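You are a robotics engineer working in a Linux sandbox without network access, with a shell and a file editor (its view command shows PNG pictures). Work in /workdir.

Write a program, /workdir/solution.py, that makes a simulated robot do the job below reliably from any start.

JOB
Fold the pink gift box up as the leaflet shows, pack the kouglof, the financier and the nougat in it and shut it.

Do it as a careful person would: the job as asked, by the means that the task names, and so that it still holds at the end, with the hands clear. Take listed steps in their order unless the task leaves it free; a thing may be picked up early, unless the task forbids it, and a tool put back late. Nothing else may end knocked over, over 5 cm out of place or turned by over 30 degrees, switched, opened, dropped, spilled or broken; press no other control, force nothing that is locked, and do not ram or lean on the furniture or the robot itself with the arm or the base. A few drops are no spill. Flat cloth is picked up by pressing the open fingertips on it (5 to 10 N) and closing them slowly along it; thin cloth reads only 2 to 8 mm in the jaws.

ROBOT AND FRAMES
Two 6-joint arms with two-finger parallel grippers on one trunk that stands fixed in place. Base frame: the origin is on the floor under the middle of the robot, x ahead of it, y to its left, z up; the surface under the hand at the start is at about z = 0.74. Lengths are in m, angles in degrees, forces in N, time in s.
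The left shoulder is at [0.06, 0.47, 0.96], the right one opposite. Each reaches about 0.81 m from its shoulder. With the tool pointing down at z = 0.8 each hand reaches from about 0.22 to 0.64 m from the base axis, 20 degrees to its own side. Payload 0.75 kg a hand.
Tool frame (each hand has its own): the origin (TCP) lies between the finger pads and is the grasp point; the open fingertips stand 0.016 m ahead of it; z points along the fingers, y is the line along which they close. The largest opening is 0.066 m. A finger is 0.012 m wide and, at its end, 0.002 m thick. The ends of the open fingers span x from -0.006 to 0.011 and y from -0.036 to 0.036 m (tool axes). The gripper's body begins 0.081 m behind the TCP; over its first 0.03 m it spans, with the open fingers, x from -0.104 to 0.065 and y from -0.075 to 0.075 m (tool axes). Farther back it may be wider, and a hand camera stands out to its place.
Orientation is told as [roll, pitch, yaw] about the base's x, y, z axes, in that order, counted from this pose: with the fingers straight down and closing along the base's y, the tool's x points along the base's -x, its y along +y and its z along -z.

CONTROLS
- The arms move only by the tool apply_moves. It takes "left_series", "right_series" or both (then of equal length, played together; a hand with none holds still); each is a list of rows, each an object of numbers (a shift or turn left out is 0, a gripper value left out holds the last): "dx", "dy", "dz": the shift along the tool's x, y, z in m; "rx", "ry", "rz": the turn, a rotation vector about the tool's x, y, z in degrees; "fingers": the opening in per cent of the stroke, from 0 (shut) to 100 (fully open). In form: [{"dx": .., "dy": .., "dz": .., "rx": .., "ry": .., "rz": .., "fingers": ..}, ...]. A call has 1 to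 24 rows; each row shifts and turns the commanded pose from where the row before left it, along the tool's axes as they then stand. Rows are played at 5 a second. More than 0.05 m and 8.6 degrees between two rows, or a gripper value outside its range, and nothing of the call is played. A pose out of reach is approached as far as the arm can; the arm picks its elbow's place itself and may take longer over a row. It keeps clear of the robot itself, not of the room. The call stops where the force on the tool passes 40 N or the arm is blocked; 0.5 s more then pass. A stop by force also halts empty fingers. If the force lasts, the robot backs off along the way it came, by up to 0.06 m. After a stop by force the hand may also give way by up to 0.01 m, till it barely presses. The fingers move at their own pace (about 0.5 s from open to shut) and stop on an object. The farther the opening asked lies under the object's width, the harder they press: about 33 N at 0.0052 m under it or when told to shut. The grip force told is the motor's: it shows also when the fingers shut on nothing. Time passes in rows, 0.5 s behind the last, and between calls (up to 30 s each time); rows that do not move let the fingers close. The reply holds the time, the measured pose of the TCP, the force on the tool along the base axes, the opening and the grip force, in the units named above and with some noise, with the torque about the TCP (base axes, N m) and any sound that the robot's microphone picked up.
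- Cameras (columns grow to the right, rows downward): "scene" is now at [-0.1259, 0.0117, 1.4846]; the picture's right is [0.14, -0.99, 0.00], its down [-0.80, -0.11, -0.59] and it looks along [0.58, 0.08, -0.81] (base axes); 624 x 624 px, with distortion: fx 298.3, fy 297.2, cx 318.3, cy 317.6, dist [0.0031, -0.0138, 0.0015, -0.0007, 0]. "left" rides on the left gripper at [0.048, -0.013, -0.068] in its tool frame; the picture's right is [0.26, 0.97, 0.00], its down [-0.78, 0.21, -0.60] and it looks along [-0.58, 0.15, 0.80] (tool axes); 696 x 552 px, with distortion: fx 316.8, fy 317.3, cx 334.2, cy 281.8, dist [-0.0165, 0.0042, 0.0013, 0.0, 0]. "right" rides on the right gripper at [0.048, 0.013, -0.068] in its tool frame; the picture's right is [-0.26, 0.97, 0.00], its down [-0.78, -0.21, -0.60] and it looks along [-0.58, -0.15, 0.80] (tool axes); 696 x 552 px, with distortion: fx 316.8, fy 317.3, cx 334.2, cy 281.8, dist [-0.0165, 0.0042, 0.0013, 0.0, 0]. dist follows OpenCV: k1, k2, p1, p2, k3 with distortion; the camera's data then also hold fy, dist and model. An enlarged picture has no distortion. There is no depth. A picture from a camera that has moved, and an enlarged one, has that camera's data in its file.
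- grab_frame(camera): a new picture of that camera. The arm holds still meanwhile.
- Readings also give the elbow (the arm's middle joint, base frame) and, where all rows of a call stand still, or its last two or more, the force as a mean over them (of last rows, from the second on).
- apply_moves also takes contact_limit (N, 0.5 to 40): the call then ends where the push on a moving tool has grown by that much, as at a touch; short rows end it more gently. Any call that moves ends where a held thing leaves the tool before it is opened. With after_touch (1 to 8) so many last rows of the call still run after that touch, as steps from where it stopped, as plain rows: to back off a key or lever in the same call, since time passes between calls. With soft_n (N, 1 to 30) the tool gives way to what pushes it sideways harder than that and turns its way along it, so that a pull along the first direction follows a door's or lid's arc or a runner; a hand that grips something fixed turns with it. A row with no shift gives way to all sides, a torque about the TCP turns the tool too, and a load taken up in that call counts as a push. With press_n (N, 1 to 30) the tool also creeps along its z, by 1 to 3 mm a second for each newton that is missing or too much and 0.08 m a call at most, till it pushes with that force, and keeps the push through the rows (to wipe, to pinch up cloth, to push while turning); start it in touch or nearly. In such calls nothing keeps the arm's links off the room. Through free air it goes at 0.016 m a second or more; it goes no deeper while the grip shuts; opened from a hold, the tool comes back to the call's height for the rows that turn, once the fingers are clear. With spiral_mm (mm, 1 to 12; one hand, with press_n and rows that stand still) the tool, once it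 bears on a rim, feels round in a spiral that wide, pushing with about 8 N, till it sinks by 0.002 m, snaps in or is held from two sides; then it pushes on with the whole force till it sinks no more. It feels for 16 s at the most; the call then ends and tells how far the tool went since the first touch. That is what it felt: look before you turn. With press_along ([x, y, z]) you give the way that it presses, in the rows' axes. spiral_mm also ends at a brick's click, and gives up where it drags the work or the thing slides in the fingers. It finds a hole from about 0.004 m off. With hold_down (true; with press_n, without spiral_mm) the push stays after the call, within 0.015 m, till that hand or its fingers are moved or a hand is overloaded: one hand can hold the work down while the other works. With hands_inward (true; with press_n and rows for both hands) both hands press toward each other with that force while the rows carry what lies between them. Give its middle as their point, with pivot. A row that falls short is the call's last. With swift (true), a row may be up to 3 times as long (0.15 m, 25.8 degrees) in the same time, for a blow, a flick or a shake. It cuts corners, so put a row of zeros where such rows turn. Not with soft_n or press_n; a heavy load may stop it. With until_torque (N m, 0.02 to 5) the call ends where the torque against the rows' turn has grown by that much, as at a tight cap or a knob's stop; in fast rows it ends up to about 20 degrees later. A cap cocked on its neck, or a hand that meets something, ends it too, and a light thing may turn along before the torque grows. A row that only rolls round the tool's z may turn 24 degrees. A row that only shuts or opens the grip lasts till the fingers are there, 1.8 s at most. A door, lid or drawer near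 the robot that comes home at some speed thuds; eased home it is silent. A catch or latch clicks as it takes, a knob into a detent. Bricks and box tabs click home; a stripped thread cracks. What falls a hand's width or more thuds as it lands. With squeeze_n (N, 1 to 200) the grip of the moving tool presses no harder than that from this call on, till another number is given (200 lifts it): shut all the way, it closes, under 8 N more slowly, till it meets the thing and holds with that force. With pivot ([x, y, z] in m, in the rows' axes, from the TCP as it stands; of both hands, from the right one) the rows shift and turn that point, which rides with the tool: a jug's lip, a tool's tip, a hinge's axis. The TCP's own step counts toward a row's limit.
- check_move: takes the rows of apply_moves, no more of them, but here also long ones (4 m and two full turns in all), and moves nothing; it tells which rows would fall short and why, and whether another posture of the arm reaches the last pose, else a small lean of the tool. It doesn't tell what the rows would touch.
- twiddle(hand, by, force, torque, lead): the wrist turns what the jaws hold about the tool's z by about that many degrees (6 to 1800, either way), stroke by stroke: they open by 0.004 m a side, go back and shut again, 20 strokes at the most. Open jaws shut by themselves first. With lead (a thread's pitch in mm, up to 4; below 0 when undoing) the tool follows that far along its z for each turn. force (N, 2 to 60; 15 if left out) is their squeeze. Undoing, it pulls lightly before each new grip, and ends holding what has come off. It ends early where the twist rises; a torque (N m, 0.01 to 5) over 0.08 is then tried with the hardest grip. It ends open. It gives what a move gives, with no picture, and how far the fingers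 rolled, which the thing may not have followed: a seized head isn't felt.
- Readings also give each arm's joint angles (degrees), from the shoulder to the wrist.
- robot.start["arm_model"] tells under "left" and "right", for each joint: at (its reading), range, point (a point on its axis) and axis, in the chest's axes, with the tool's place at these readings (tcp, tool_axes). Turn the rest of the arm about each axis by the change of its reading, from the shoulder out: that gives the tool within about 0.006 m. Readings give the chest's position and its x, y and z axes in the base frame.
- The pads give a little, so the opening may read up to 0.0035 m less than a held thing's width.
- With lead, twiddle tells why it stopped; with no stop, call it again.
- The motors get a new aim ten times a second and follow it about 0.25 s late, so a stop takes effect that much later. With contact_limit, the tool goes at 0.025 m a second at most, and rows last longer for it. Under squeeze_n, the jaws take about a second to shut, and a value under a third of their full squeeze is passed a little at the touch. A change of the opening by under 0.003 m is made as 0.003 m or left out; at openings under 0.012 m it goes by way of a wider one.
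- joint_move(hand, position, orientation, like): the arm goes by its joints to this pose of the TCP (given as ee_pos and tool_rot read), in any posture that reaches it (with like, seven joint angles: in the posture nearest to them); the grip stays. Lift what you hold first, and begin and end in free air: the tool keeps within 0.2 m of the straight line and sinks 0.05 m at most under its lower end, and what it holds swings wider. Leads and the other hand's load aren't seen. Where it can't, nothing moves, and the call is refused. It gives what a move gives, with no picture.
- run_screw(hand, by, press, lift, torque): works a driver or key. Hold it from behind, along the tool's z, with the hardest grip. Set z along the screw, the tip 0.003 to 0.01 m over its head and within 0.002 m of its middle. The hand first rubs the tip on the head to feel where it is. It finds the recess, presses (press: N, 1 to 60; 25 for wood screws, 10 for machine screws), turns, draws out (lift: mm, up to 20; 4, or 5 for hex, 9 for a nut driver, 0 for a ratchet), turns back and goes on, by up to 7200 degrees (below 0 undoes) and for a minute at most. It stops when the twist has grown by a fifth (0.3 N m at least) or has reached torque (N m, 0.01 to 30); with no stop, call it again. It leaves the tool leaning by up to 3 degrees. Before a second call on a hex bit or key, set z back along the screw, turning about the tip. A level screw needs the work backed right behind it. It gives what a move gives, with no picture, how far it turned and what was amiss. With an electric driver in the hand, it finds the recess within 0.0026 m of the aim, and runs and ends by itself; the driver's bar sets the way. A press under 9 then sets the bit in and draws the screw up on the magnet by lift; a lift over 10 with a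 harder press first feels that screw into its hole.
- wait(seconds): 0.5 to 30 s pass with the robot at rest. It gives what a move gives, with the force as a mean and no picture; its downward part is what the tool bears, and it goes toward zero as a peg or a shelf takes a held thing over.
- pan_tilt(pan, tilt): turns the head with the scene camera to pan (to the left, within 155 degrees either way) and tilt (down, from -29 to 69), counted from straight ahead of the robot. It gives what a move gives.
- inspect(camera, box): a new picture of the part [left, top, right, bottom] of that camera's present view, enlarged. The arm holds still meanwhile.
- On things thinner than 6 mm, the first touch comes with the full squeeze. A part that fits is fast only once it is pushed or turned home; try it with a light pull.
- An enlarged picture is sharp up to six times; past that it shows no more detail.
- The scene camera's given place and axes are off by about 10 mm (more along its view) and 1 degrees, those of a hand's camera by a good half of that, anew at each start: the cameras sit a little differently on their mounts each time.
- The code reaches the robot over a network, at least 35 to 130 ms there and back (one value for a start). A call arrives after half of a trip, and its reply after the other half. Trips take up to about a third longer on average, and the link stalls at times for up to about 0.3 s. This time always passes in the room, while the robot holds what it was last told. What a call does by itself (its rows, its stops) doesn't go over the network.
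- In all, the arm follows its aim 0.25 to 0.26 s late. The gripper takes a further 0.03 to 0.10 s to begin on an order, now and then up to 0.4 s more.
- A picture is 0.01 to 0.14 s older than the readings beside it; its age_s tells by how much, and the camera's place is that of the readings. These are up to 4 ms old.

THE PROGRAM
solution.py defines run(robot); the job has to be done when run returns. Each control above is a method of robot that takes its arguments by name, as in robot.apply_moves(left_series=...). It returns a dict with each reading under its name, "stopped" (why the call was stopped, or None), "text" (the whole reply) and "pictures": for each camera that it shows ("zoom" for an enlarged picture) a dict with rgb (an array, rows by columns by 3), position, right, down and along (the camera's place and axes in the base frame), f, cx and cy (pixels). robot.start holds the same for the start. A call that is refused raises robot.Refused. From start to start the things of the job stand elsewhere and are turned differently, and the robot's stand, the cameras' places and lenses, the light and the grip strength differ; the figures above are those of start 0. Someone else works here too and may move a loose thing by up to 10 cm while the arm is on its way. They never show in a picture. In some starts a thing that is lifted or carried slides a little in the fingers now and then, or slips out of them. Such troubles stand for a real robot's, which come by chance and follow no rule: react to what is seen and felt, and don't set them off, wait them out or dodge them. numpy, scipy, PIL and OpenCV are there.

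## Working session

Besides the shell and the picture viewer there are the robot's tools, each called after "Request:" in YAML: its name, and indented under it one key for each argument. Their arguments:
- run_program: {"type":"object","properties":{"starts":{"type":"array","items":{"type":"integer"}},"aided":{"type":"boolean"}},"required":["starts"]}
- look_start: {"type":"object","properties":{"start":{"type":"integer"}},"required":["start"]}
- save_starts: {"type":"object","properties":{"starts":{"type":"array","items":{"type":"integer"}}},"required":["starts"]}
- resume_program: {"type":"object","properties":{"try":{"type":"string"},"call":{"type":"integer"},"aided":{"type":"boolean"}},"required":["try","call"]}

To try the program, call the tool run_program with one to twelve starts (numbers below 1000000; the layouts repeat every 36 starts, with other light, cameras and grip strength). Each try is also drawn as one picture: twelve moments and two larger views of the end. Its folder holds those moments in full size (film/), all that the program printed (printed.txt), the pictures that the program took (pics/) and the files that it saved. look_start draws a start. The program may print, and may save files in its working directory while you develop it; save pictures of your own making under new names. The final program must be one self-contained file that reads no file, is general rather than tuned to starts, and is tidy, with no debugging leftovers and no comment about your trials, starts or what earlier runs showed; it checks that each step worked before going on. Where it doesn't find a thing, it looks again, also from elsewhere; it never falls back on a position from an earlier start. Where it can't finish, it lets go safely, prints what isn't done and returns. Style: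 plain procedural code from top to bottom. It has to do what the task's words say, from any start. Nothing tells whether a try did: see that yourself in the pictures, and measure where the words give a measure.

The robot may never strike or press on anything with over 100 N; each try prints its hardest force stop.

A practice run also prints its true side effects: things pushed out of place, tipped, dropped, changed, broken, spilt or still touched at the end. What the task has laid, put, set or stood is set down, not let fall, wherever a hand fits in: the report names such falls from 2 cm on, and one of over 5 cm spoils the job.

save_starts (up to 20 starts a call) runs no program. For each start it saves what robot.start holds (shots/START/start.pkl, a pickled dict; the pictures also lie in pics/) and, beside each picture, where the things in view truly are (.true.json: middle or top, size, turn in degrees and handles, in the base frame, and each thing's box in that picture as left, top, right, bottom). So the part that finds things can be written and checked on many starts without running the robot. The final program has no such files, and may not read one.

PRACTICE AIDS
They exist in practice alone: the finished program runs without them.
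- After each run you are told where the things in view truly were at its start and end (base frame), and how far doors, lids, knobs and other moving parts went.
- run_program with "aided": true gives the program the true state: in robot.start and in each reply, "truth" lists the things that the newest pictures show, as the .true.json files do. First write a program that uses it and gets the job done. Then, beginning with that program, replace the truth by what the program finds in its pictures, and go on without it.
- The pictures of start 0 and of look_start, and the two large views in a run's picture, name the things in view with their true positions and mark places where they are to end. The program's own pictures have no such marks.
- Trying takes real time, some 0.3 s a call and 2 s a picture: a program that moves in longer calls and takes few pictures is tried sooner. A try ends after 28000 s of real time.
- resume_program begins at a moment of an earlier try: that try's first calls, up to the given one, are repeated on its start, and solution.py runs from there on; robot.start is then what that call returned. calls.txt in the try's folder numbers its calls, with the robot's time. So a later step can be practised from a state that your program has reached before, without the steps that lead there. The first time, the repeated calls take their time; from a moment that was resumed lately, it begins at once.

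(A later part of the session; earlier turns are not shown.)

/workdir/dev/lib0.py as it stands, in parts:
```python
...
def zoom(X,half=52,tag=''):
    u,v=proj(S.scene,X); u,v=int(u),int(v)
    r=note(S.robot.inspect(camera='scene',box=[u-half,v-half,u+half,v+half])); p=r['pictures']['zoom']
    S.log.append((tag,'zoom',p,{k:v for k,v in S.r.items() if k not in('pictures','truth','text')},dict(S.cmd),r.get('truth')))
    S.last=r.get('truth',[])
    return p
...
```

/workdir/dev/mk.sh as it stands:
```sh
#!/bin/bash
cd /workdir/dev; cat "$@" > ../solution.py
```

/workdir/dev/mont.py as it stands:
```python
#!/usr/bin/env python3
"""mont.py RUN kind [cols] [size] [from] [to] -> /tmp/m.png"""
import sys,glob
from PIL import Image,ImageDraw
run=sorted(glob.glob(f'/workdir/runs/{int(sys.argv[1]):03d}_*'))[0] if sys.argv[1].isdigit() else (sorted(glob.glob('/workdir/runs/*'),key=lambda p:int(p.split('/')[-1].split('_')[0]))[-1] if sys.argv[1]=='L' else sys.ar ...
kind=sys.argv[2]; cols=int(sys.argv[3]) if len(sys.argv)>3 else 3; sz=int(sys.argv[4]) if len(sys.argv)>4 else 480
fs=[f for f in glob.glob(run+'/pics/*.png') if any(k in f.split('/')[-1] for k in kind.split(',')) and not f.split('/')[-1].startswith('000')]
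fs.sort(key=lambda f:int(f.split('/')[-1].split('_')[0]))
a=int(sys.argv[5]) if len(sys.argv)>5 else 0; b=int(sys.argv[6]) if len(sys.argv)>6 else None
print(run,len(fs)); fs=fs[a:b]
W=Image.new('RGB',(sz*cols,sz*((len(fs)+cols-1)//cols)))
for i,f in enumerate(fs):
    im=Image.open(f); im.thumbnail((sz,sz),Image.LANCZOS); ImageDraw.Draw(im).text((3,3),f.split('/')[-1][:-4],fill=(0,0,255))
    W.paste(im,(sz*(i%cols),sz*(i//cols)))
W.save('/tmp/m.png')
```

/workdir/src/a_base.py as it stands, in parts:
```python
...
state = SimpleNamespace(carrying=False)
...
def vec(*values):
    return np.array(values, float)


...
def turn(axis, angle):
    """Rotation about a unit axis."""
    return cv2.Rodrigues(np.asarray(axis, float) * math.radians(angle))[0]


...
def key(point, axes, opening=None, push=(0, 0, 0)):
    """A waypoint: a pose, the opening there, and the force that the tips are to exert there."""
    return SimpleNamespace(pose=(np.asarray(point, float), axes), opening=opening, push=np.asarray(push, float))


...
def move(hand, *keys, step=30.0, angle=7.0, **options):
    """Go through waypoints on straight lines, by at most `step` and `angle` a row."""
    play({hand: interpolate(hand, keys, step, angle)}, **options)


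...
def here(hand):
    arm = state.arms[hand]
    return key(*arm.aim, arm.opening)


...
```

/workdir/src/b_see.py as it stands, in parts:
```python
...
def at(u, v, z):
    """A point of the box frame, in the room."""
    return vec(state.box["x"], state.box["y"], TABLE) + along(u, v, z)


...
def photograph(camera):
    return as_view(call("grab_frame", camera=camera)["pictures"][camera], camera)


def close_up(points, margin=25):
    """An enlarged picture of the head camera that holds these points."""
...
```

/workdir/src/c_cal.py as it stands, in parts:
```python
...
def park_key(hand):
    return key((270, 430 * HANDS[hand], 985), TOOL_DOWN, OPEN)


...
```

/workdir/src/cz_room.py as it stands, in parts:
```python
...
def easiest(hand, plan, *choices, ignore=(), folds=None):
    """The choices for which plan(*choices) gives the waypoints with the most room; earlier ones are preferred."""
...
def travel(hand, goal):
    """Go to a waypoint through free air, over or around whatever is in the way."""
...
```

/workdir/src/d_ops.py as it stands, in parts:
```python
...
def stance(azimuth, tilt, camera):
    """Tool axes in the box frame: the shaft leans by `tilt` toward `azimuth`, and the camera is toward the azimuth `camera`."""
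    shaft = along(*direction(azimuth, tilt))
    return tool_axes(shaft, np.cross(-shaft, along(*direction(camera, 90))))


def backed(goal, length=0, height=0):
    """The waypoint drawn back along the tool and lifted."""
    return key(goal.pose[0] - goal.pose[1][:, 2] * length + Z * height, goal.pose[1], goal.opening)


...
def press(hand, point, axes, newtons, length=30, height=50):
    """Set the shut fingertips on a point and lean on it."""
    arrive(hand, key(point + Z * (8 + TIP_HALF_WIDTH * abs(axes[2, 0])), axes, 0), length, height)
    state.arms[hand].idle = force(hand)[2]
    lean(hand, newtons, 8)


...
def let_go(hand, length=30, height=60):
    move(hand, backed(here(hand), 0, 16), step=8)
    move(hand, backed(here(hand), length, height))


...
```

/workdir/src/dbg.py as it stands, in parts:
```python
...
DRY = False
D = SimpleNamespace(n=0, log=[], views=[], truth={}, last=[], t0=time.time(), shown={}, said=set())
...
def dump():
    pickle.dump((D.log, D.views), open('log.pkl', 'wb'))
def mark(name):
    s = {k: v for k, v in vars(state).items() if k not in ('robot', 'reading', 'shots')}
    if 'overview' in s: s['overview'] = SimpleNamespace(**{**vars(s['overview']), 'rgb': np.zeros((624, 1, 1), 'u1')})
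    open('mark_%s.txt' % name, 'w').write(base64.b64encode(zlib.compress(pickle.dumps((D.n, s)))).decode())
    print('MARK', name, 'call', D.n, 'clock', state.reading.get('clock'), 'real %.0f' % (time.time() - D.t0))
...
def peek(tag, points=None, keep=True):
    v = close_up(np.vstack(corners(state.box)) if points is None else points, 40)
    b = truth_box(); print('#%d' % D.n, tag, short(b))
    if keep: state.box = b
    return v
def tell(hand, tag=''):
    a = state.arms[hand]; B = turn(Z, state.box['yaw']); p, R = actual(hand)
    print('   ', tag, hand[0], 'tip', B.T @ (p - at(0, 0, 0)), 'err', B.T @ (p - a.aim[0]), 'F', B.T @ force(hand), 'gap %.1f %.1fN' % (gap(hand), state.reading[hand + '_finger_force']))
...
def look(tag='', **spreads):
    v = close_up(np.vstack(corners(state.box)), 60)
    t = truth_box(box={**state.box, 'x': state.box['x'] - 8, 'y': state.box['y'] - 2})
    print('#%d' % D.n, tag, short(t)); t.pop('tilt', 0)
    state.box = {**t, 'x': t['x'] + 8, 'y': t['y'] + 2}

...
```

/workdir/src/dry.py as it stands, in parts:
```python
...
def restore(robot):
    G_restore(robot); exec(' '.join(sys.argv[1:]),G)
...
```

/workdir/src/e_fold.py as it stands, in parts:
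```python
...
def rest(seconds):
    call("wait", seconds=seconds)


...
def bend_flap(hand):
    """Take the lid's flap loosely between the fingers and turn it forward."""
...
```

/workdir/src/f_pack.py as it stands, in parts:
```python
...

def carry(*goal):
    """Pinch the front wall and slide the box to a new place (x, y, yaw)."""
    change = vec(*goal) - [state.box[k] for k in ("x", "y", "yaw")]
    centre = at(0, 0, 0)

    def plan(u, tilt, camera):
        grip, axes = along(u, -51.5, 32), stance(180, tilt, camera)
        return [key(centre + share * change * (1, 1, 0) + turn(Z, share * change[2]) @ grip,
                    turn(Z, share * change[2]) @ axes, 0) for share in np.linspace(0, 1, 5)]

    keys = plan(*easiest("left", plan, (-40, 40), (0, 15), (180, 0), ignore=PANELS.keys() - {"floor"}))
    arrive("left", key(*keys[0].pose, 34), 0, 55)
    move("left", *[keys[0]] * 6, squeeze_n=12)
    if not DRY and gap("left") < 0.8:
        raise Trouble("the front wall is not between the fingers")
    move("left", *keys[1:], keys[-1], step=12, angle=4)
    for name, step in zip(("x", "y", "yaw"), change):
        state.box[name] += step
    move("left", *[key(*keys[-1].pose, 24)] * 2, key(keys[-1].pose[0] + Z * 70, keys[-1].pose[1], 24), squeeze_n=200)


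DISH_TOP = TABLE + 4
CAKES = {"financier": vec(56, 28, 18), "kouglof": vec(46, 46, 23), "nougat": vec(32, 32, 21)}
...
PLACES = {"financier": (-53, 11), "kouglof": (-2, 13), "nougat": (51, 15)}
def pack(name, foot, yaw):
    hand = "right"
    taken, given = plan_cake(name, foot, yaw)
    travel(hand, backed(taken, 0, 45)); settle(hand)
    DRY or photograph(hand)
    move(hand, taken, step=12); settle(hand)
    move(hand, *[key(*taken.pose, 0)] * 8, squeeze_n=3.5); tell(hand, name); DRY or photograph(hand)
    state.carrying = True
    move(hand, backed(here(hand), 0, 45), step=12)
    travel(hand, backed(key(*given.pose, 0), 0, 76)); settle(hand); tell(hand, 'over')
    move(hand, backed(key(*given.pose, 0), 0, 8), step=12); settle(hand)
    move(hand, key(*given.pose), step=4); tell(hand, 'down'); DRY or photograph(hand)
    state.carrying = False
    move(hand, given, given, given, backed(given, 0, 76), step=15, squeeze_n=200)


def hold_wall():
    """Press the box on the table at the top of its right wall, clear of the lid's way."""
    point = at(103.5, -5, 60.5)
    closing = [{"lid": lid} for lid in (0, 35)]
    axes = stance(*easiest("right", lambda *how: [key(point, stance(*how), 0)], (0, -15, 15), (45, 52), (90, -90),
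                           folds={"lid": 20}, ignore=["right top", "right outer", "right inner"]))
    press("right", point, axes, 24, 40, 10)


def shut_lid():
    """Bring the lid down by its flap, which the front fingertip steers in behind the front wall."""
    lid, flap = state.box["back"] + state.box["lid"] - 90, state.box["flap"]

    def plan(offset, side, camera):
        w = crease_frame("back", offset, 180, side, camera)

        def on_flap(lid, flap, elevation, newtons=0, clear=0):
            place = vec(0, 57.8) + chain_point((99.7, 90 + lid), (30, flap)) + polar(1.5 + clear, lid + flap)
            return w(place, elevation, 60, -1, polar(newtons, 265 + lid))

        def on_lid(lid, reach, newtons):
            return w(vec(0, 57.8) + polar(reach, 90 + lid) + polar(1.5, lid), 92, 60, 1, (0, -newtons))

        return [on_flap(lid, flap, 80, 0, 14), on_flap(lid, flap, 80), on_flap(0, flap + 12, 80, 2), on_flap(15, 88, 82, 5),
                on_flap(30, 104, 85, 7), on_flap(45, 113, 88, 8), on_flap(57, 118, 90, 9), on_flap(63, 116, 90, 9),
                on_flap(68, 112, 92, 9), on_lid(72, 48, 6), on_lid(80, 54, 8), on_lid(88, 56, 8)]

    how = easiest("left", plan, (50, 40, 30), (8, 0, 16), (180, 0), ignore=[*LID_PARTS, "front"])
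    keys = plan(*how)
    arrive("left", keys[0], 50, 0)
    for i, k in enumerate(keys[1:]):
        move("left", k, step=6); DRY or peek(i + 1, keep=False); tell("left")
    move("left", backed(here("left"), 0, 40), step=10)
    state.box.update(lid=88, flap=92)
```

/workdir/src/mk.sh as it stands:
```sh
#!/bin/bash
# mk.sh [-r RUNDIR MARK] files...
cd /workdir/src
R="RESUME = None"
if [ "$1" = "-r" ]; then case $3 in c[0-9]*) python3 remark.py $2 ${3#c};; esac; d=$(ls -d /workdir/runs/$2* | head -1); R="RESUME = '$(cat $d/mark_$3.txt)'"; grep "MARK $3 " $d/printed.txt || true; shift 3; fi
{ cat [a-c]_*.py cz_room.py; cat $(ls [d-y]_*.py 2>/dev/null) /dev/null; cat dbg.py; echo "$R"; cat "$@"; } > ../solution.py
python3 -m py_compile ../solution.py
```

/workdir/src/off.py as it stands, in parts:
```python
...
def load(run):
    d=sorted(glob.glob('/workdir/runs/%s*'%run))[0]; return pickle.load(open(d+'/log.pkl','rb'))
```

```bash
cd /workdir; head -22 runs/066_start8/printed.txt | cut -c1-200; ls runs/066_start8/pics | grep -v json | tr '\n' ' '; python3 dev/mont.py 066 right 3 440
```

```text
#572  (349 127 -101.0) front 89, back 90, lid -24, flap 14, lfe 89, lbe 90, lw 103, lo 90, lt 90, li 89, rfe 89, rbe 89, ro 90, rt 86, ri 93
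MARK hl call 572 clock 905.9 real 149
#578 full (349 127 -101.0) rw 74
#581  (349 127 -101.0) lid -22, rw 40
MARK bw call 581 clock 923.1 real 197
#588 half (349 127 -101.0) rw 74
#590 full (349 127 -101.0) lid -26, rw 172
#593  (349 127 -101.0) rw 103
MARK rwing call 593 clock 949.0 real 271
#604  (339 67 -55.0) 
MARK open call 604 clock 977.2 real 320
   plan r given | box 7
    financier r tip [302.   -0.1   8.6] err [ 0.7  1.  -1.7] F [ 0.4 -1.7  1.6] gap 26.7 4.4N
    over r tip [-53.2  12.7  83.4] err [ 0.3 -0.9 -3. ] F [-3.2  6.5 -1.5] gap 26.7 4.3N
    down r tip [-53.1  11.7   8.7] err [ 0.4 -1.8 -1.7] F [ 1.1 -2.3  0.1] gap 26.7 4.5N
#623  (339 67 -55.0) 
    kouglof r tip [322.5  79.4   9.9] err [ 0.4  0.3 -0.4] F [-0.4  0.3  2.5] gap 44.1 3.1N
    over r tip [-3.  16.9 85.1] err [-1.   1.3 -1.2] F [-0.4  0.6 -1.3] gap 44.0 3.8N
    down r tip [-2.2 18.1 14.6] err [-0.2  2.4  4.2] F [ 1.8 -3.3  0.9] gap 44.0 4.1N
#648  (339 67 -55.0) 
   plan r given | box 8
    nougat r tip [280.4 -78.4   9.2] err [ 0.  -0.4 -1.2] F [-1.   2.3  1.5] gap 30.7 4.2N
643_zoom.png 652_zoom.png 658_zoom.png 661_zoom.png 669_zoom.png 671_zoom.png 674_zoom.png 685_zoom.png 686_zoom.png 688_right.png 692_right.png 703_right.png 705_zoom.png 706_zoom.png 711_right.png 717_right.png 728_right.png 731_zoom.png 732_zoom.png 737_right.png 743_right.png 751_right.png 753_zoom.png 771_zoom.png 779_zoom.png 782_zoom.png 785_zoom.png 791_zoom.png 793_zoom.png 795_zoom.png 797_zoom.png 799_zoom.png 801_zoom.png 803_zoom.png 805_zoom.png 807_zoom.png 809_zoom.png 811_zoom.png 813_zoom.png /workdir/runs/066_start8 9
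```

View /tmp/m.png

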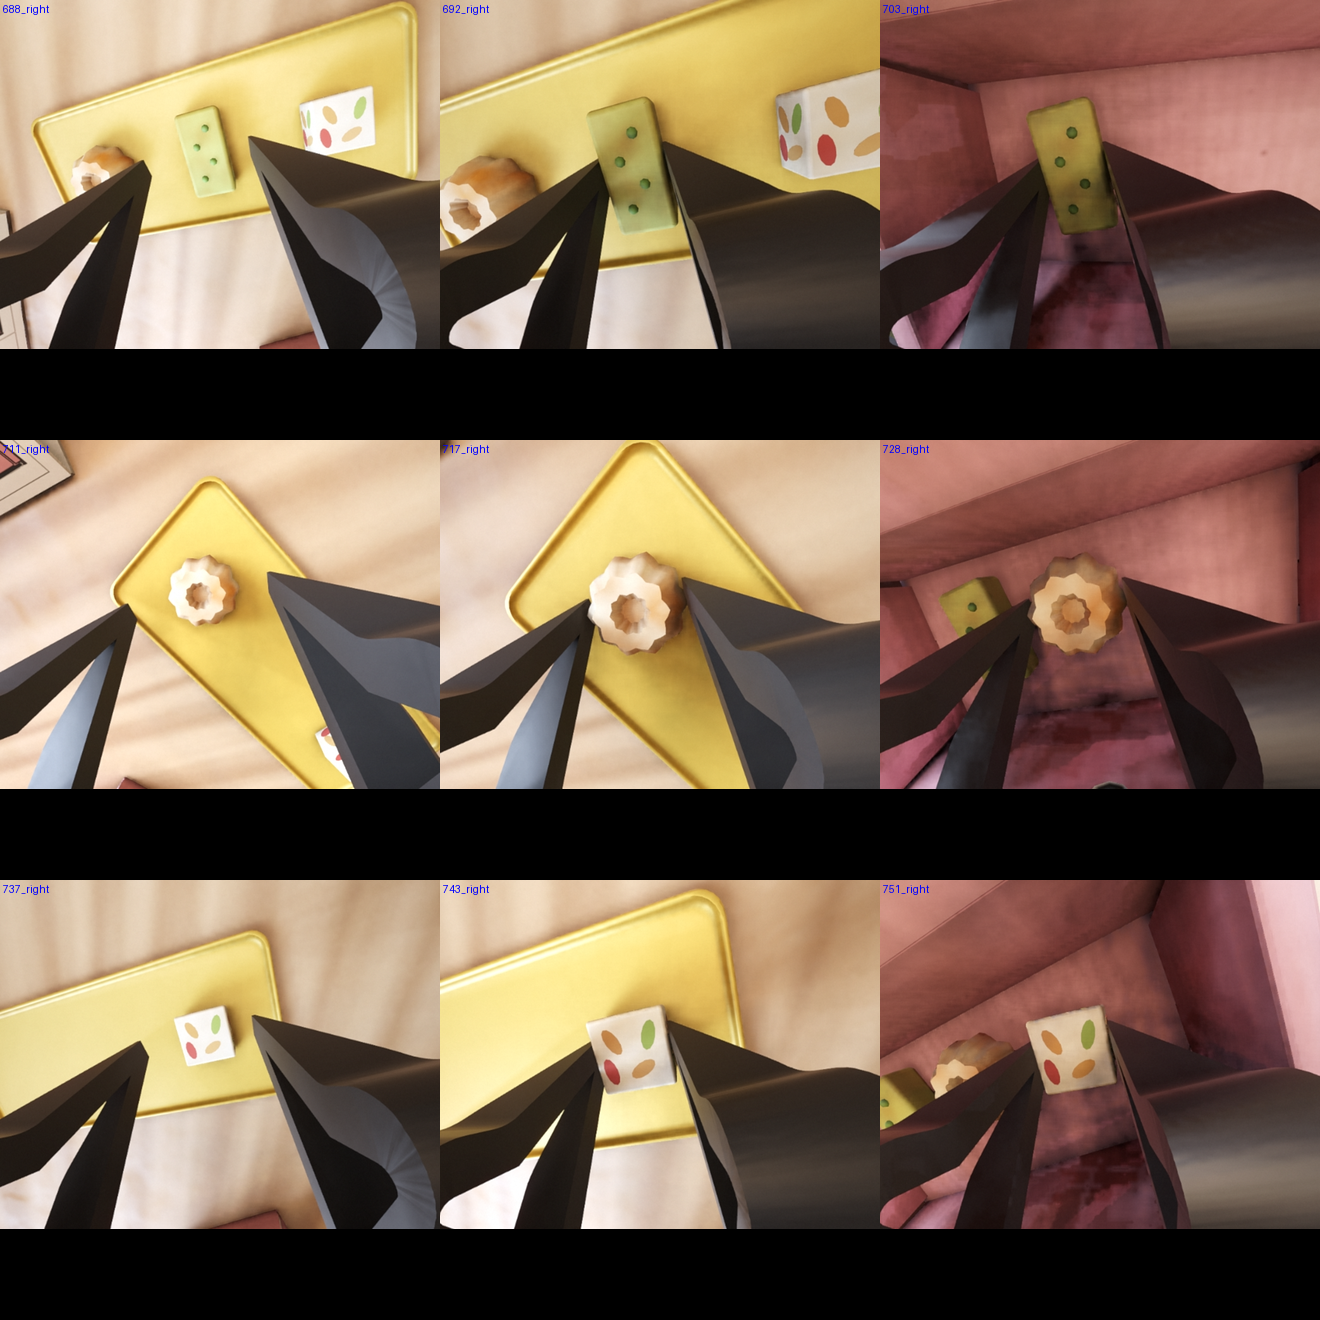

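```bash
cd /workdir/src; cat off.py; python3 - <<'EOF'
import pickle,numpy as np
exec(open('/workdir/src/chk.py').read())
np.set_printoptions(precision=1)
log,views=pickle.load(open('/workdir/runs/066_start8/log.pkl','rb'))
for n,hands,arms,r in log:
    if 630<=n<=670: print(n,np.round(np.array(r['right_ee_pos'])*1000),np.array(r['right_ft_force']),r['right_finger_gap'],r['right_finger_force'],r['clock'],r.get('stopped'))
for n,cam,pic,r,box,last,m,o in views:
    if 604<=n<=690:
        T={t['name']:t for t in last}
        out=[]
        for c in('financier','kouglof','nougat'):
            if c in T and 'pink gift box' in T:
                b=T['pink gift box']; p=turn(Z,b['yaw']).T@(np.array(T[c]['centre'])-b['centre'])*1000
                out.append('%s %s %s'%(c[0],p,{k:v for k,v in T[c].items() if k not in('name','centre','box','size','boxes')}))
        print(n,cam,*out)
EOF
```

```text
import sys,glob
src=open('/workdir/solution.py').read(); exec(src)
def load(run):
    d=sorted(glob.glob('/workdir/runs/%s*'%run))[0]; return pickle.load(open(d+'/log.pkl','rb'))
630 [ 582. -161.  764.] [-5.1 -3.8  0.6] 0.0659 0.1 1015.8 None
631 [ 584. -156.  765.] [-3.3 -2.   1.9] 0.0659 0.0 1017.0 None
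632 [ 581. -157.  762.] [-1.4 -0.2  0.4] 0.0659 0.1 1018.0 None
633 [ 584. -158.  762.] [1.3 0.9 0.5] 0.0659 0.2 1019.0 None
634 [ 583. -159.  762.] [0.  0.5 2.5] 0.0441 3.1 1022.9 None
636 [ 583. -160.  802.] [ 0.2  1.  -1.6] 0.044 3.6 1024.5 None
637 [356.  60. 840.] [-2.6 -5.   0.3] 0.044 3.1 1027.8 None
638 [352.  64. 838.] [-1.8 -4.4  0.6] 0.044 3.1 1028.8 None
639 [351.  61. 836.] [-2.5 -4.7 -1.3] 0.044 3.9 1029.8 None
640 [352.  64. 836.] [ 0.3  0.7 -1.3] 0.044 3.8 1030.8 None
641 [354.  65. 770.] [0.1 0.4 1.5] 0.044 3.2 1032.7 None
642 [352.  62. 768.] [ 1.8  3.4 -0.7] 0.044 3.3 1033.7 None
643 [352.  61. 768.] [-0.6 -2.6 -1.5] 0.044 3.4 1034.7 None
644 [354.  64. 770.] [ 1.   0.4 -2.1] 0.044 3.7 1035.7 None
645 [354.  64. 766.] [-1.7 -3.4  0.9] 0.044 4.1 1036.7 None
647 [352.  63. 834.] [ 0.5 -1.1 -2. ] 0.0528 0.0 1040.4 None
650 [ 439. -205.  814.] [0.1 0.8 1.8] 0.0528 0.0 1045.4 None
651 [ 436. -209.  811.] [0.3 0.  1.9] 0.0528 0.0 1046.4 None
652 [ 435. -208.  809.] [-2.2 -2.6  1.5] 0.0528 0.0 1047.5 None
653 [ 436. -208.  809.] [ 2.7  3.3 -2.4] 0.0528 0.0 1048.5 None
655 [ 435. -209.  766.] [-0.8 -1.5  1. ] 0.0528 0.1 1050.0 None
656 [ 438. -206.  766.] [-2.7 -3.   1.2] 0.0528 0.1 1051.0 None
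657 [ 436. -207.  766.] [0.6 1.1 0. ] 0.0528 0.0 1052.0 None
658 [ 436. -208.  766.] [0.8 1.6 0.1] 0.0528 0.1 1053.0 None
659 [ 436. -208.  765.] [1.3 2.1 1.5] 0.0307 4.2 1056.8 None
661 [ 434. -209.  806.] [ 0.5 -0.3 -1.3] 0.0307 4.1 1058.3 None
662 [381.  18. 836.] [-2.3 -4.6  0.3] 0.0307 4.1 1062.1 None
663 [383.  22. 838.] [-2.8 -3.9  0.1] 0.0307 3.8 1063.1 None
664 [385.  22. 771.] [1.3 1.1 0.7] 0.0307 4.3 1064.9 None
665 [384.  20. 770.] [ 1.3 -0.4  0.6] 0.0307 3.9 1066.0 None
666 [382.  21. 770.] [-1.5 -2.1  1.3] 0.0307 4.0 1067.0 None
667 [381.  20. 760.] [-2.5 -4.9  2.1] 0.0307 4.8 1068.0 None
669 [380.  20. 831.] [-0.2 -0.3 -3.4] 0.0386 0.0 1071.5 None
604 scene f [298.8  -0.5  12. ] {'yaw': 110.0, 'tilt': 0, 'foot_top_z': [0.744, 0.762]} k [320.2  77.3  14. ] {'yaw': 110.0, 'tilt': 0, 'foot_top_z': [0.744, 0.767]}
605 scene f [298.8  -0.5  12. ] {'yaw': 110.0, 'tilt': 0, 'foot_top_z': [0.744, 0.762]} k [320.2  77.3  14. ] {'yaw': 110.0, 'tilt': 0, 'foot_top_z': [0.744, 0.767]} n [277.9 -77.4  13. ] {'yaw': 110.0, 'tilt': 0, 'foot_top_z': [0.744, 0.765]}
607 right f [298.8  -0.5  12. ] {'yaw': 110.0, 'tilt': 0, 'foot_top_z': [0.744, 0.762]} k [320.2  77.3  14. ] {'yaw': 110.0, 'tilt': 0, 'foot_top_z': [0.744, 0.767]} n [277.9 -77.4  13. ] {'yaw': 110.0, 'tilt': 0, 'foot_top_z': [0.744, 0.765]}
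610 right f [298.8  -0.5  12. ] {'yaw': 109.0, 'tilt': 0, 'foot_top_z': [0.744, 0.762]} k [320.2  77.3  14. ] {'yaw': 110.0, 'tilt': 0, 'foot_top_z': [0.744, 0.767]} n [277.9 -77.4  13. ] {'yaw': 110.0, 'tilt': 0, 'foot_top_z': [0.744, 0.765]}
621 right f [-51.9   9.5  14. ] {'yaw': -136.0, 'tilt': 1, 'foot_top_z': [0.746, 0.764]} k [320.2  77.3  14. ] {'yaw': 110.0, 'tilt': 0, 'foot_top_z': [0.744, 0.767]} n [277.9 -77.4  13. ] {'yaw': 110.0, 'tilt': 0, 'foot_top_z': [0.744, 0.765]}
623 scene f [-52.8  10.1  11. ] {'yaw': -137.0, 'tilt': 0, 'foot_top_z': [0.743, 0.761]} k [320.2  77.3  14. ] {'yaw': 110.0, 'tilt': 0, 'foot_top_z': [0.744, 0.767]}
624 scene f [-52.8  10.1  11. ] {'yaw': -137.0, 'tilt': 0, 'foot_top_z': [0.743, 0.761]} k [320.2  77.3  14. ] {'yaw': 110.0, 'tilt': 0, 'foot_top_z': [0.744, 0.767]}
629 right f [-52.8  10.1  11. ] {'yaw': -137.0, 'tilt': 0, 'foot_top_z': [0.743, 0.761]} k [320.2  77.3  14. ] {'yaw': 110.0, 'tilt': 0, 'foot_top_z': [0.744, 0.767]} n [277.9 -77.4  13. ] {'yaw': 110.0, 'tilt': 0, 'foot_top_z': [0.744, 0.765]}
635 right f [-52.8  10.1  11. ] {'yaw': -137.0, 'tilt': 0, 'foot_top_z': [0.743, 0.761]} k [321.3  75.3  14. ] {'yaw': 110.0, 'tilt': 0, 'foot_top_z': [0.744, 0.767]}
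646 right f [-52.8  10.1  11. ] {'yaw': -137.0, 'tilt': 0, 'foot_top_z': [0.743, 0.761]} k [-1.9 14.7 21. ] {'yaw': 155.0, 'tilt': 1, 'foot_top_z': [0.75, 0.774]}
648 scene f [-52.8  10.1  11. ] {'yaw': -137.0, 'tilt': 0, 'foot_top_z': [0.743, 0.761]} k [-1.3 15.6 13. ] {'yaw': 155.0, 'tilt': 0, 'foot_top_z': [0.743, 0.766]}
649 scene f [-52.8  10.1  11. ] {'yaw': -137.0, 'tilt': 0, 'foot_top_z': [0.743, 0.761]} k [-1.3 15.6 13. ] {'yaw': 155.0, 'tilt': 0, 'foot_top_z': [0.743, 0.766]} n [277.9 -77.4  13. ] {'yaw': 110.0, 'tilt': 0, 'foot_top_z': [0.744, 0.765]}
654 right f [-52.8  10.1  11. ] {'yaw': -137.0, 'tilt': 0, 'foot_top_z': [0.743, 0.761]} k [-1.3 15.6 13. ] {'yaw': 155.0, 'tilt': 0, 'foot_top_z': [0.743, 0.766]} n [277.9 -77.4  13. ] {'yaw': 110.0, 'tilt': 0, 'foot_top_z': [0.744, 0.765]}
660 right f [-52.8  10.1  11. ] {'yaw': -137.0, 'tilt': 0, 'foot_top_z': [0.743, 0.761]} k [-1.3 15.6 13. ] {'yaw': 155.0, 'tilt': 0, 'foot_top_z': [0.743, 0.766]} n [276.7 -79.   13. ] {'yaw': 108.0, 'tilt': 0, 'foot_top_z': [0.744, 0.765]}
668 right f [-52.8  10.1  11. ] {'yaw': -137.0, 'tilt': 0, 'foot_top_z': [0.743, 0.761]} k [-1.3 15.6 13. ] {'yaw': 155.0, 'tilt': 0, 'foot_top_z': [0.743, 0.766]} n [51.  11.9 13. ] {'yaw': -157.0, 'tilt': 0, 'foot_top_z': [0.744, 0.765]}
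670 scene f [-52.8  10.1  11. ] {'yaw': -137.0, 'tilt': 0, 'foot_top_z': [0.743, 0.761]} k [-1.3 15.6 13. ] {'yaw': 155.0, 'tilt': 0, 'foot_top_z': [0.743, 0.766]} n [51.9 11.3 12. ] {'yaw': -157.0, 'tilt': 0, 'foot_top_z': [0.743, 0.764]}
687 scene f [-56.4   9.   11. ] {'yaw': -164.0, 'tilt': 0, 'foot_top_z': [0.743, 0.761]} k [-3.8 14.4 13. ] {'yaw': 126.0, 'tilt': 0, 'foot_top_z': [0.743, 0.766]} n [54.9  8.2 12. ] {'yaw': 173.0, 'tilt': 0, 'foot_top_z': [0.743, 0.764]}
```

```bash
cd /workdir/src; python3 - <<'EOF'
s=open('f_pack.py').read()
s=s.replace("""    move(hand, *[key(*taken.pose, 0)] * 8, squeeze_n=3.5); tell(hand, name); DRY or photograph(hand)
""","""    move(hand, *[key(*taken.pose, CAKES[name][1] + 8)] * 2)
    grip(hand, 2.5); tell(hand, name)
""")
s=s.replace("""def carry(*goal):""",'''def grip(hand, newtons):
    """Shut the fingers gently until they hold what is between them."""
    state.arms[hand].opening = 0
    move(hand, *[here(hand)] * 4, squeeze_n=newtons)


def carry(*goal):''')
s=s.replace("""    move("left", *[keys[0]] * 6, squeeze_n=12)
""","""    grip("left", 12)
""")
s=s.replace("""    DRY or photograph(hand)
    move(hand, taken, step=12)""","""    move(hand, taken, step=12)""").replace("""tell(hand, 'down'); DRY or photograph(hand)""","""tell(hand, 'down')""").replace("; tell(hand, 'over')","")
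s=s.replace("(30, flap))","(36, flap))")
a=s.index("        return [on_flap(lid, flap, 80, 0, 14)"); b=s.index("    how = easiest(\"left\", plan, (50")
s=s[:a]+'''        return [on_flap(lid, flap, 80, 0, 6), on_flap(0, flap + 12, 80, 2), on_flap(15, 88, 82, 5), on_flap(30, 106, 85, 6),
                on_flap(45, 117, 88, 7), on_flap(55, 122, 92, 8), on_flap(60, 121, 95, 8), on_flap(65, 117, 97, 8),
                on_lid(74, 44, 7), on_lid(82, 54, 8), on_lid(89, 56, 8)]

'''+s[b:]
open('f_pack.py','w').write(s)
EOF
cat > t18.py <<'EOF'
def cake_truth(name):
    if DRY: return {'kouglof':vec(586,-151,744),'financier':vec(510,-178,744),'nougat':vec(435,-205,744)}[name],110
    close_up(np.array([(586,-151,750),(435,-205,750)]),120); t=D.truth[name]
    return vec(t['centre'][0]*1000+8,t['centre'][1]*1000+2,DISH_TOP),t['yaw']
def run(robot):
    try:
        restore(robot)
        for name in PLACES:
            pack(name,*cake_truth(name))
        travel('right',park_key('right')); look(); carry(345,110,-85); travel('left',park_key('left')); look()
        mark('packed')
        hold_wall(); look(); mark('hw'); bend_flap('left'); look(); mark('flap'); shut_lid(); look(); mark('shut')
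        let_go('right',60,20); travel('right',park_key('right')); travel('left',park_key('left')); rest(20); look()
    except Trouble as e: print('TROUBLE',e)
    finally: dump()
EOF
./mk.sh -r 066 open t18.py; python3 dry.py
```

```text
MARK open call 604 clock 977.2 real 320
   plan r 22.0 | 
   plan r given | box 7
   plan r 22.0 | 
   plan r given | 
   plan r 22.0 | 
   plan r given | box 8
   plan l -40 0 180 | 
   plan r 0 45 -90 | 
   plan l 10 180 15 | 
   plan l 40 16 180 | 
```

Request:
resume_program:
  try: "066_start8"
  call: 604
  aided: true

```text
start 8: the program ran to its end; ended at 1182 s after 118 calls; force stops 0; side effects: wj parcel right roll is still touched; picture: runs/067_start8/film.png
truly, at the start (base frame, m): pink gift box middle [0.377, 0.146, 0.741], turned -91.0 degrees; kouglof middle [0.586, -0.151, 0.755], turned 110.0 degrees; pink gift box inside top [0.381, 0.146, 0.743], turned -91.0 degrees; financier middle [0.51, -0.178, 0.753], turned 110.0 degrees; nougat middle [0.435, -0.205, 0.754], turned 110.0 degrees; pink gift box front wall middle [0.297, 0.148, 0.741], turned to 0.0 degrees (shut 90.0, open 0.0); pink gift box right front ear middle [0.295, 0.021, 0.741], turned to -0.0 degrees (shut 90.0, open 0.0); pink gift box back wall middle [0.458, 0.145, 0.741], turned to -0.0 degrees (shut 90.0, open 0.0); pink gift box left front ear middle [0.3, 0.275, 0.741], turned to -0.0 degrees (shut 90.0, open 0.0); pink gift box right outer wall middle [0.374, 0.009, 0.741], turned to -0.0 degrees (shut 90.0, open 0.0); pink gift box right inner wall middle [0.373, -0.055, 0.741], turned to 0.0 degrees (shut 90.0, open 0.0); pink gift box left outer wall middle [0.38, 0.284, 0.741], turned to -0.0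 degrees (shut 90.0, open 0.0); pink gift box right wall top middle [0.374, -0.023, 0.741], turned to -0.0 degrees (shut 90.0, open 0.0); pink gift box right back ear middle [0.454, 0.018, 0.741], turned to 0.0 degrees (shut 90.0, open 0.0); pink gift box left wall top middle [0.38, 0.316, 0.741], turned to -0.0 degrees (shut 90.0, open 0.0); pink gift box left back ear middle [0.458, 0.272, 0.741], turned to 0.0 degrees (shut 90.0, open 0.0)
truly, at the end (base frame, m): pink gift box middle [0.263, -0.485, 0.862], turned -91.0 degrees; kouglof middle [0.277, -0.456, 0.821], turned 152.0 degrees; financier middle [0.273, -0.446, 0.788], turned 178.0 degrees; nougat middle [0.275, -0.47, 0.855], turned 175.0 degrees; pink gift box right wall top middle [0.264, -0.467, 0.981], turned to 85.6 degrees (shut 90.0, open 0.0); pink gift box right lid wing middle [0.264, -0.482, 0.962], turned to 102.4 degrees (shut 90.0, open 0.0); pink gift box right inner wall middle [0.263, -0.492, 0.968], turned to 93.7 degrees (shut 90.0, open 0.0); pink gift box right outer wall middle [0.263, -0.495, 0.974], turned to 89.5 degrees (shut 90.0, open 0.0); pink gift box right front ear middle [0.234, -0.495, 0.97], turned to 89.4 degrees (shut 90.0, open 0.0); pink gift box lid middle [0.265, -0.43, 0.883], turned to 88.3 degrees (shut 90.0, open 0.0); pink gift box tuck flap middle [0.215, -0.452, 0.874], turned to 91.3 degrees (shut 90.0, open 0.0); pink gift box front wall middle [0.212, -0.456, 0.872], turned to 89.2 degrees (shut 90.0, open 0.0); pink gift box back wall middle [0.315, -0.459, 0.872], turned to 90.9 degrees (shut 90.0, open 0.0); pink gift box left lid wing middle [0.265, -0.415, 0.784], turned to 88.8 degrees (shut 90.0, open 0.0); pink gift box left wall top middle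 [0.266, -0.394, 0.784], turned to 90.5 degrees (shut 90.0, open 0.0); pink gift box left inner wall middle [0.265, -0.421, 0.777], turned to 88.8 degrees (shut 90.0, open 0.0)
truly, parts that move: pink gift box front wall turns from 90 (shut) to 0 (open) degrees: 0 at the start, 0 to 90.4 on the way, 89.2 at the end; pink gift box right front ear turns from 90 (shut) to 0 (open) degrees: -0 at the start, -0 to 90.1 on the way, 89.4 at the end; pink gift box back wall turns from 90 (shut) to 0 (open) degrees: -0 at the start, -0 to 91.3 on the way, 90.9 at the end; pink gift box left front ear turns from 90 (shut) to 0 (open) degrees: -0 at the start, -0 to 89.4 on the way, 89.4 at the end; pink gift box right outer wall turns from 90 (shut) to 0 (open) degrees: -0 at the start, -0 to 90.5 on the way, 89.5 at the end; pink gift box right inner wall turns from 90 (shut) to 0 (open) degrees: 0 at the start, 0 to 93.7 on the way, 93.7 at the end; pink gift box left outer wall turns from 90 (shut) to 0 (open) degrees: -0 at the start, -0 to 89.5 on the way, 89.5 at the end; pink gift box right wall top turns from 90 (shut) to 0 (open) degrees: -0 at the start, -0 to 94.8 on the way, 85.6 at the end
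   plan r given | box 7
    financier r tip [301.1   0.    8.8] err [-0.3  1.1 -1.6] F [-0.1  1.3  2.4] gap 27.0 3.6N
    down r tip [-55.   15.3  12.6] err [-1.5  1.7  2.3] F [ 2.1 -3.5  1.3] gap 27.0 3.6N
    kouglof r tip [322.6  79.7   9.8] err [ 0.5  0.5 -0.6] F [ 1.  -1.9  0.5] gap 44.7 1.7N
    down r tip [-2.2 17.3 13.3] err [-0.2  1.7  2.9] F [ 2.7 -2.8  1. ] gap 44.7 1.8N
   plan r given | box 8
    nougat r tip [281.9 -79.8   8.7] err [ 1.5 -1.7 -1.7] F [ 1.  -0.6  1.7] gap 31.1 3.0N
    down r tip [51.4 19.2 15.4] err [-0.1  1.6  5. ] F [ 2.6 -4.7  0.8] gap 31.1 2.9N
#660  (339 67 -55.0) front 90, back 90, lid -25, flap 14, lfe 89, lbe 90, lw 103, lo 90, lt 90, li 89, rfe 89, rbe 89, rw 103, ro 90, rt 86, ri 93
#669  (336 108 -85.0) 
MARK packed call 669 clock 1091.3 real 363
#674  (336 108 -85.0) 
MARK hw call 674 clock 1099.2 real 370
#682 half (338 109 -86.0) back 88, lid -33, flap 40
#685 full (338 109 -86.0) lid -35, flap 86
#688  (338 109 -86.0) lid -27, flap 48
MARK flap call 688 clock 1120.6 real 408
#696 1 (338 109 -86.0) back 91, lid 4, flap 52, rt 94, ri 85
     l tip [ 38.2  51.9 170.4] err [-1.8  1.  -4.3] F [3.4 4.6 0.6] gap 59.5 0.0N
#698 2 (338 109 -86.0) lid 21, flap 78
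     l tip [ 39.1  17.5 145.4] err [-0.9 -2.7 -1.1] F [3.3 1.7 4.2] gap 60.1 1.3N
#700 3 (338 109 -86.0) lid 36, flap 99
     l tip [ 39.1   1.8 119.6] err [-0.9 -3.8 -0.3] F [ 1.5 -1.5  4.7] gap 60.3 1.7N
#702 4 (338 109 -86.0) back 89, lid 53, flap 113
     l tip [39.  -3.4 96.1] err [-1.  -1.8 -0.6] F [-1.2 -3.7  5.5] gap 60.8 2.8N
#704 5 (338 109 -86.0) back 88, lid 65, flap 116
     l tip [39.  -5.9 82.1] err [-1.  -2.3 -1.3] F [ 2.6 -5.2  3.1] gap 60.9 3.2N
#706 6 (338 109 -86.0) lid 70
     l tip [39.1 -7.2 75.8] err [-0.9 -1.3 -1.7] F [ 2.6 -4.2  1.4] gap 60.8 4.0N
#708 7 (338 109 -86.0) lid 73
     l tip [39.3 -8.  71.2] err [-0.7  1.5  0.4] F [ 2.5 -4.1  2.9] gap 60.8 3.2N
#710 8 (338 109 -86.0) back 91, lid 66, flap 106
     l tip [ 39.  -14.4  74.4] err [-1.   6.   0.9] F [-0.6  3.5  4.2] gap 62.0 6.5N
#712 9 (338 109 -86.0) lid 81, flap 98
     l tip [ 34.5 -25.5  67.3] err [-5.5  6.3 -1.7] F [2.9 4.  2.4] gap 60.2 1.5N
#714 10 (338 109 -86.0) lid 88, flap 91
     l tip [ 34.5 -27.   61.1] err [-5.5  7.5 -1.4] F [0.7 3.6 6.1] gap 60.2 0.8N
#716  (338 109 -86.0) 
MARK shut call 716 clock 1150.6 real 469
#722  (263 -485 -91.0 tilt 69) lw 89, rt 86, ri 94
```

```bash
cd /workdir; python3 - <<'EOF'
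import glob,cv2,numpy as np
f=sorted(glob.glob('runs/067_start8/pics/*zoom.png'))
im=[cv2.resize(cv2.imread(x),(620,620)) for x in (f[5],f[10],f[-2],f[-5])]
cv2.imwrite('/tmp/m.png',np.vstack([np.hstack(im[:2]),np.hstack(im[2:])]))
EOF
```

```text
(no output)
```

View /tmp/m.png

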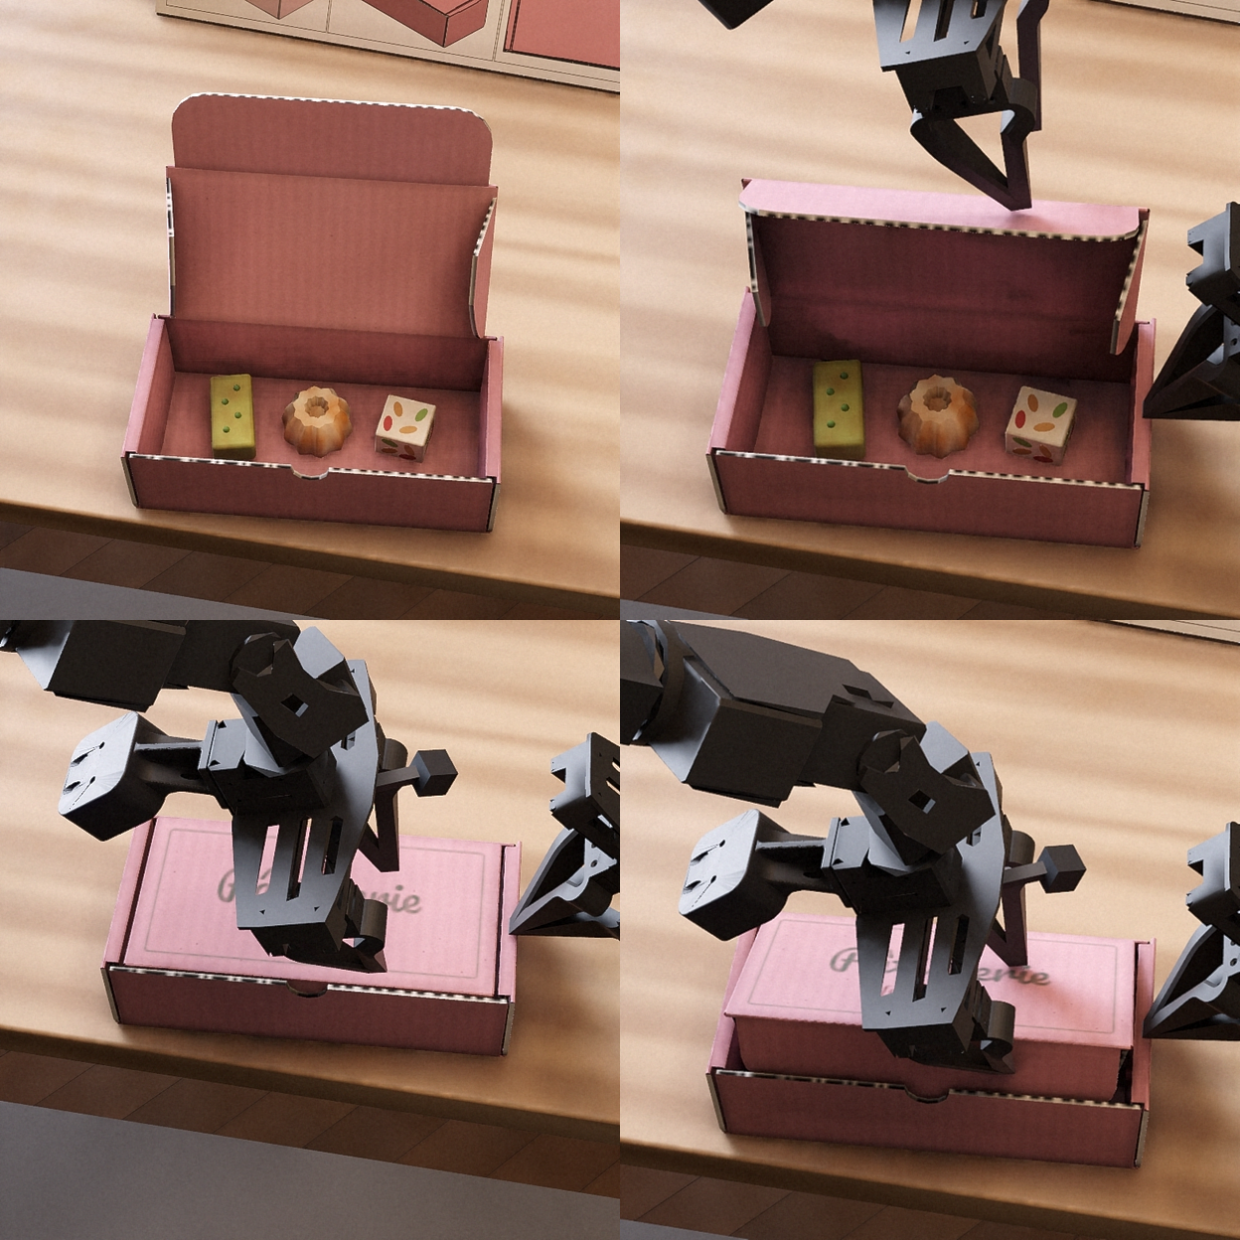

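```bash
cd /workdir/src; python3 - <<'EOF'
s=open('f_pack.py').read()
a=s.index('def hold_wall'); b=s.index('def shut_lid')
s=s[:a]+'''def hold_wall():
    """Press the box on the table at the top of its right wall, clear of the lid's way."""
    point = at(100, -15, 61)
    axes = stance(*easiest("right", lambda *how: [key(point + Z * 5, stance(*how), 0)], (0, -15), (50, 56, 44), (0, 180),
                           folds={"lid": 20}, ignore=["right top", "right outer", "right inner", "right wing"]))
    press("right", point, axes, 20, 40, 10)


'''+s[b:]
s=s.replace('''    for i, k in enumerate(keys[1:]):
        move("left", k, step=6); DRY or peek(i + 1, keep=False); tell("left")
''','''    move("left", *keys[1:6], step=6); DRY or peek('mid', keep=False)
    move("left", *keys[6:9], step=4); DRY or peek('in', keep=False)
    move("right", backed(here("right"), 20, 6), backed(here("right"), 60, 20), step=8); DRY or peek('off', keep=False)
    move("left", *keys[9:], keys[-1], step=4); DRY or peek('shut', keep=False)
''')
open('f_pack.py','w').write(s)
EOF
cat > t19.py <<'EOF'
def run(robot):
    try:
        restore(robot)
        hold_wall(); look(); tell('right'); mark('hw'); bend_flap('left'); look(); mark('flap'); shut_lid(); look(); mark('shut')
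        travel('right',park_key('right')); travel('left',park_key('left')); rest(20); look(); rest(30); look()
    except Trouble as e: print('TROUBLE',e)
    finally: dump()
EOF
./mk.sh -r 067 packed t19.py; python3 dry.py
```

```text
MARK packed call 669 clock 1091.3 real 363
   plan r 0 50 0 | 
   plan l 10 180 15 | 
   plan l 40 16 180 | 
```

Request:
resume_program:
  try: "067_start8"
  call: 669
  aided: true

```text
start 8: the program ran to its end; ended at 1209 s after 41 calls; force stops 0; side effects: none; picture: runs/068_start8/film.png
truly, at the start (base frame, m): pink gift box middle [0.377, 0.146, 0.741], turned -91.0 degrees; kouglof middle [0.586, -0.151, 0.755], turned 110.0 degrees; pink gift box inside top [0.381, 0.146, 0.743], turned -91.0 degrees; financier middle [0.51, -0.178, 0.753], turned 110.0 degrees; nougat middle [0.435, -0.205, 0.754], turned 110.0 degrees; pink gift box front wall middle [0.297, 0.148, 0.741], turned to 0.0 degrees (shut 90.0, open 0.0); pink gift box right front ear middle [0.295, 0.021, 0.741], turned to -0.0 degrees (shut 90.0, open 0.0); pink gift box back wall middle [0.458, 0.145, 0.741], turned to -0.0 degrees (shut 90.0, open 0.0); pink gift box left front ear middle [0.3, 0.275, 0.741], turned to -0.0 degrees (shut 90.0, open 0.0); pink gift box right outer wall middle [0.374, 0.009, 0.741], turned to -0.0 degrees (shut 90.0, open 0.0); pink gift box right inner wall middle [0.373, -0.055, 0.741], turned to 0.0 degrees (shut 90.0, open 0.0); pink gift box left outer wall middle [0.38, 0.284, 0.741], turned to -0.0 degrees (shut 90.0, open 0.0); pink gift box right wall top middle [0.374, -0.023, 0.741], turned to -0.0 degrees (shut 90.0, open 0.0); pink gift box right back ear middle [0.454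, 0.018, 0.741], turned to 0.0 degrees (shut 90.0, open 0.0); pink gift box left wall top middle [0.38, 0.316, 0.741], turned to -0.0 degrees (shut 90.0, open 0.0); pink gift box left back ear middle [0.458, 0.272, 0.741], turned to 0.0 degrees (shut 90.0, open 0.0)
truly, at the end (base frame, m): pink gift box middle [0.332, 0.113, 0.741], turned -88.0 degrees; pink gift box inside top [0.336, 0.113, 0.743], turned -88.0 degrees; pink gift box left wall top middle [0.328, 0.218, 0.8], turned to 90.5 degrees (shut 90.0, open 0.0); pink gift box left front ear middle [0.298, 0.217, 0.769], turned to 89.4 degrees (shut 90.0, open 0.0); pink gift box left outer wall middle [0.328, 0.222, 0.771], turned to 89.5 degrees (shut 90.0, open 0.0); twine spool middle [0.465, -0.39, 0.757], turned 180.0 degrees; pink gift box left inner wall middle [0.328, 0.214, 0.771], turned to 88.8 degrees (shut 90.0, open 0.0); pink gift box left lid wing middle [0.328, 0.206, 0.78], turned to 102.5 degrees (shut 90.0, open 0.0); pink gift box lid middle [0.332, 0.113, 0.801], turned to 87.5 degrees (shut 90.0, open 0.0); pink gift box tuck flap middle [0.283, 0.111, 0.776], turned to 92.0 degrees (shut 90.0, open 0.0); pink gift box front wall middle [0.28, 0.111, 0.77], turned to 89.1 degrees (shut 90.0, open 0.0); slate platter middle [0.536, 0.57, 0.743], turned -90.0 degrees; twine spool middle [0.585, -0.39, 0.757], turned 180.0 degrees; pink gift box back wall middle [0.383, 0.115, 0.771], turned to 91.3 degrees (shut 90.0, open 0.0); gold cake dish middle [0.51, -0.178, 0.744], turned 110.0 degrees
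truly, parts that move: pink gift box front wall turns from 90 (shut) to 0 (open) degrees: 0 at the start, 0 to 90.4 on the way, 89.1 at the end; pink gift box right front ear turns from 90 (shut) to 0 (open) degrees: -0 at the start, -0 to 90 on the way, 89.4 at the end; pink gift box back wall turns from 90 (shut) to 0 (open) degrees: -0 at the start, -0 to 91.3 on the way, 91.3 at the end; pink gift box left front ear turns from 90 (shut) to 0 (open) degrees: -0 at the start, -0 to 89.4 on the way, 89.4 at the end; pink gift box right outer wall turns from 90 (shut) to 0 (open) degrees: -0 at the start, -0 to 90.4 on the way, 89.5 at the end; pink gift box right inner wall turns from 90 (shut) to 0 (open) degrees: 0 at the start, 0 to 93 on the way, 93 at the end; pink gift box left outer wall turns from 90 (shut) to 0 (open) degrees: -0 at the start, -0 to 89.5 on the way, 89.5 at the end; pink gift box right wall top turns from 90 (shut) to 0 (open) degrees: -0 at the start, -0 to 86.4 on the way, 86.3 at the end
#676  (336 108 -85.0) front 90, back 90, lid -25, flap 14, lfe 89, lbe 90, lw 103, lo 90, lt 90, li 89, rfe 90, rbe 89, rw 102, ro 90, rt 86, ri 93
     r tip [102.4 -16.4  64.5] err [ 2.4 -1.4 -1.3] F [ 2.  -0.7 19. ] gap 0.0 20.4N
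MARK hw call 676 clock 1102.0 real 115
#684 half (343 110 -87.0) lid -28, flap 35
#686 full (343 110 -87.0) lid -31, flap 83
#689  (343 110 -87.0) lid -23, flap 45
MARK flap call 689 clock 1121.9 real 153
#696 mid (343 110 -87.0) back 88, lid 63, flap 116
#698 in (343 110 -87.0) back 91, lid 65, flap 107
#700 off (343 110 -87.0) lid 68, flap 105
#702 shut (334 112 -87.0) lid 87, flap 92
#704  (332 113 -88.0) 
MARK shut call 704 clock 1148.8 real 205
#708  (332 113 -88.0) 
#710  (332 113 -88.0)
```

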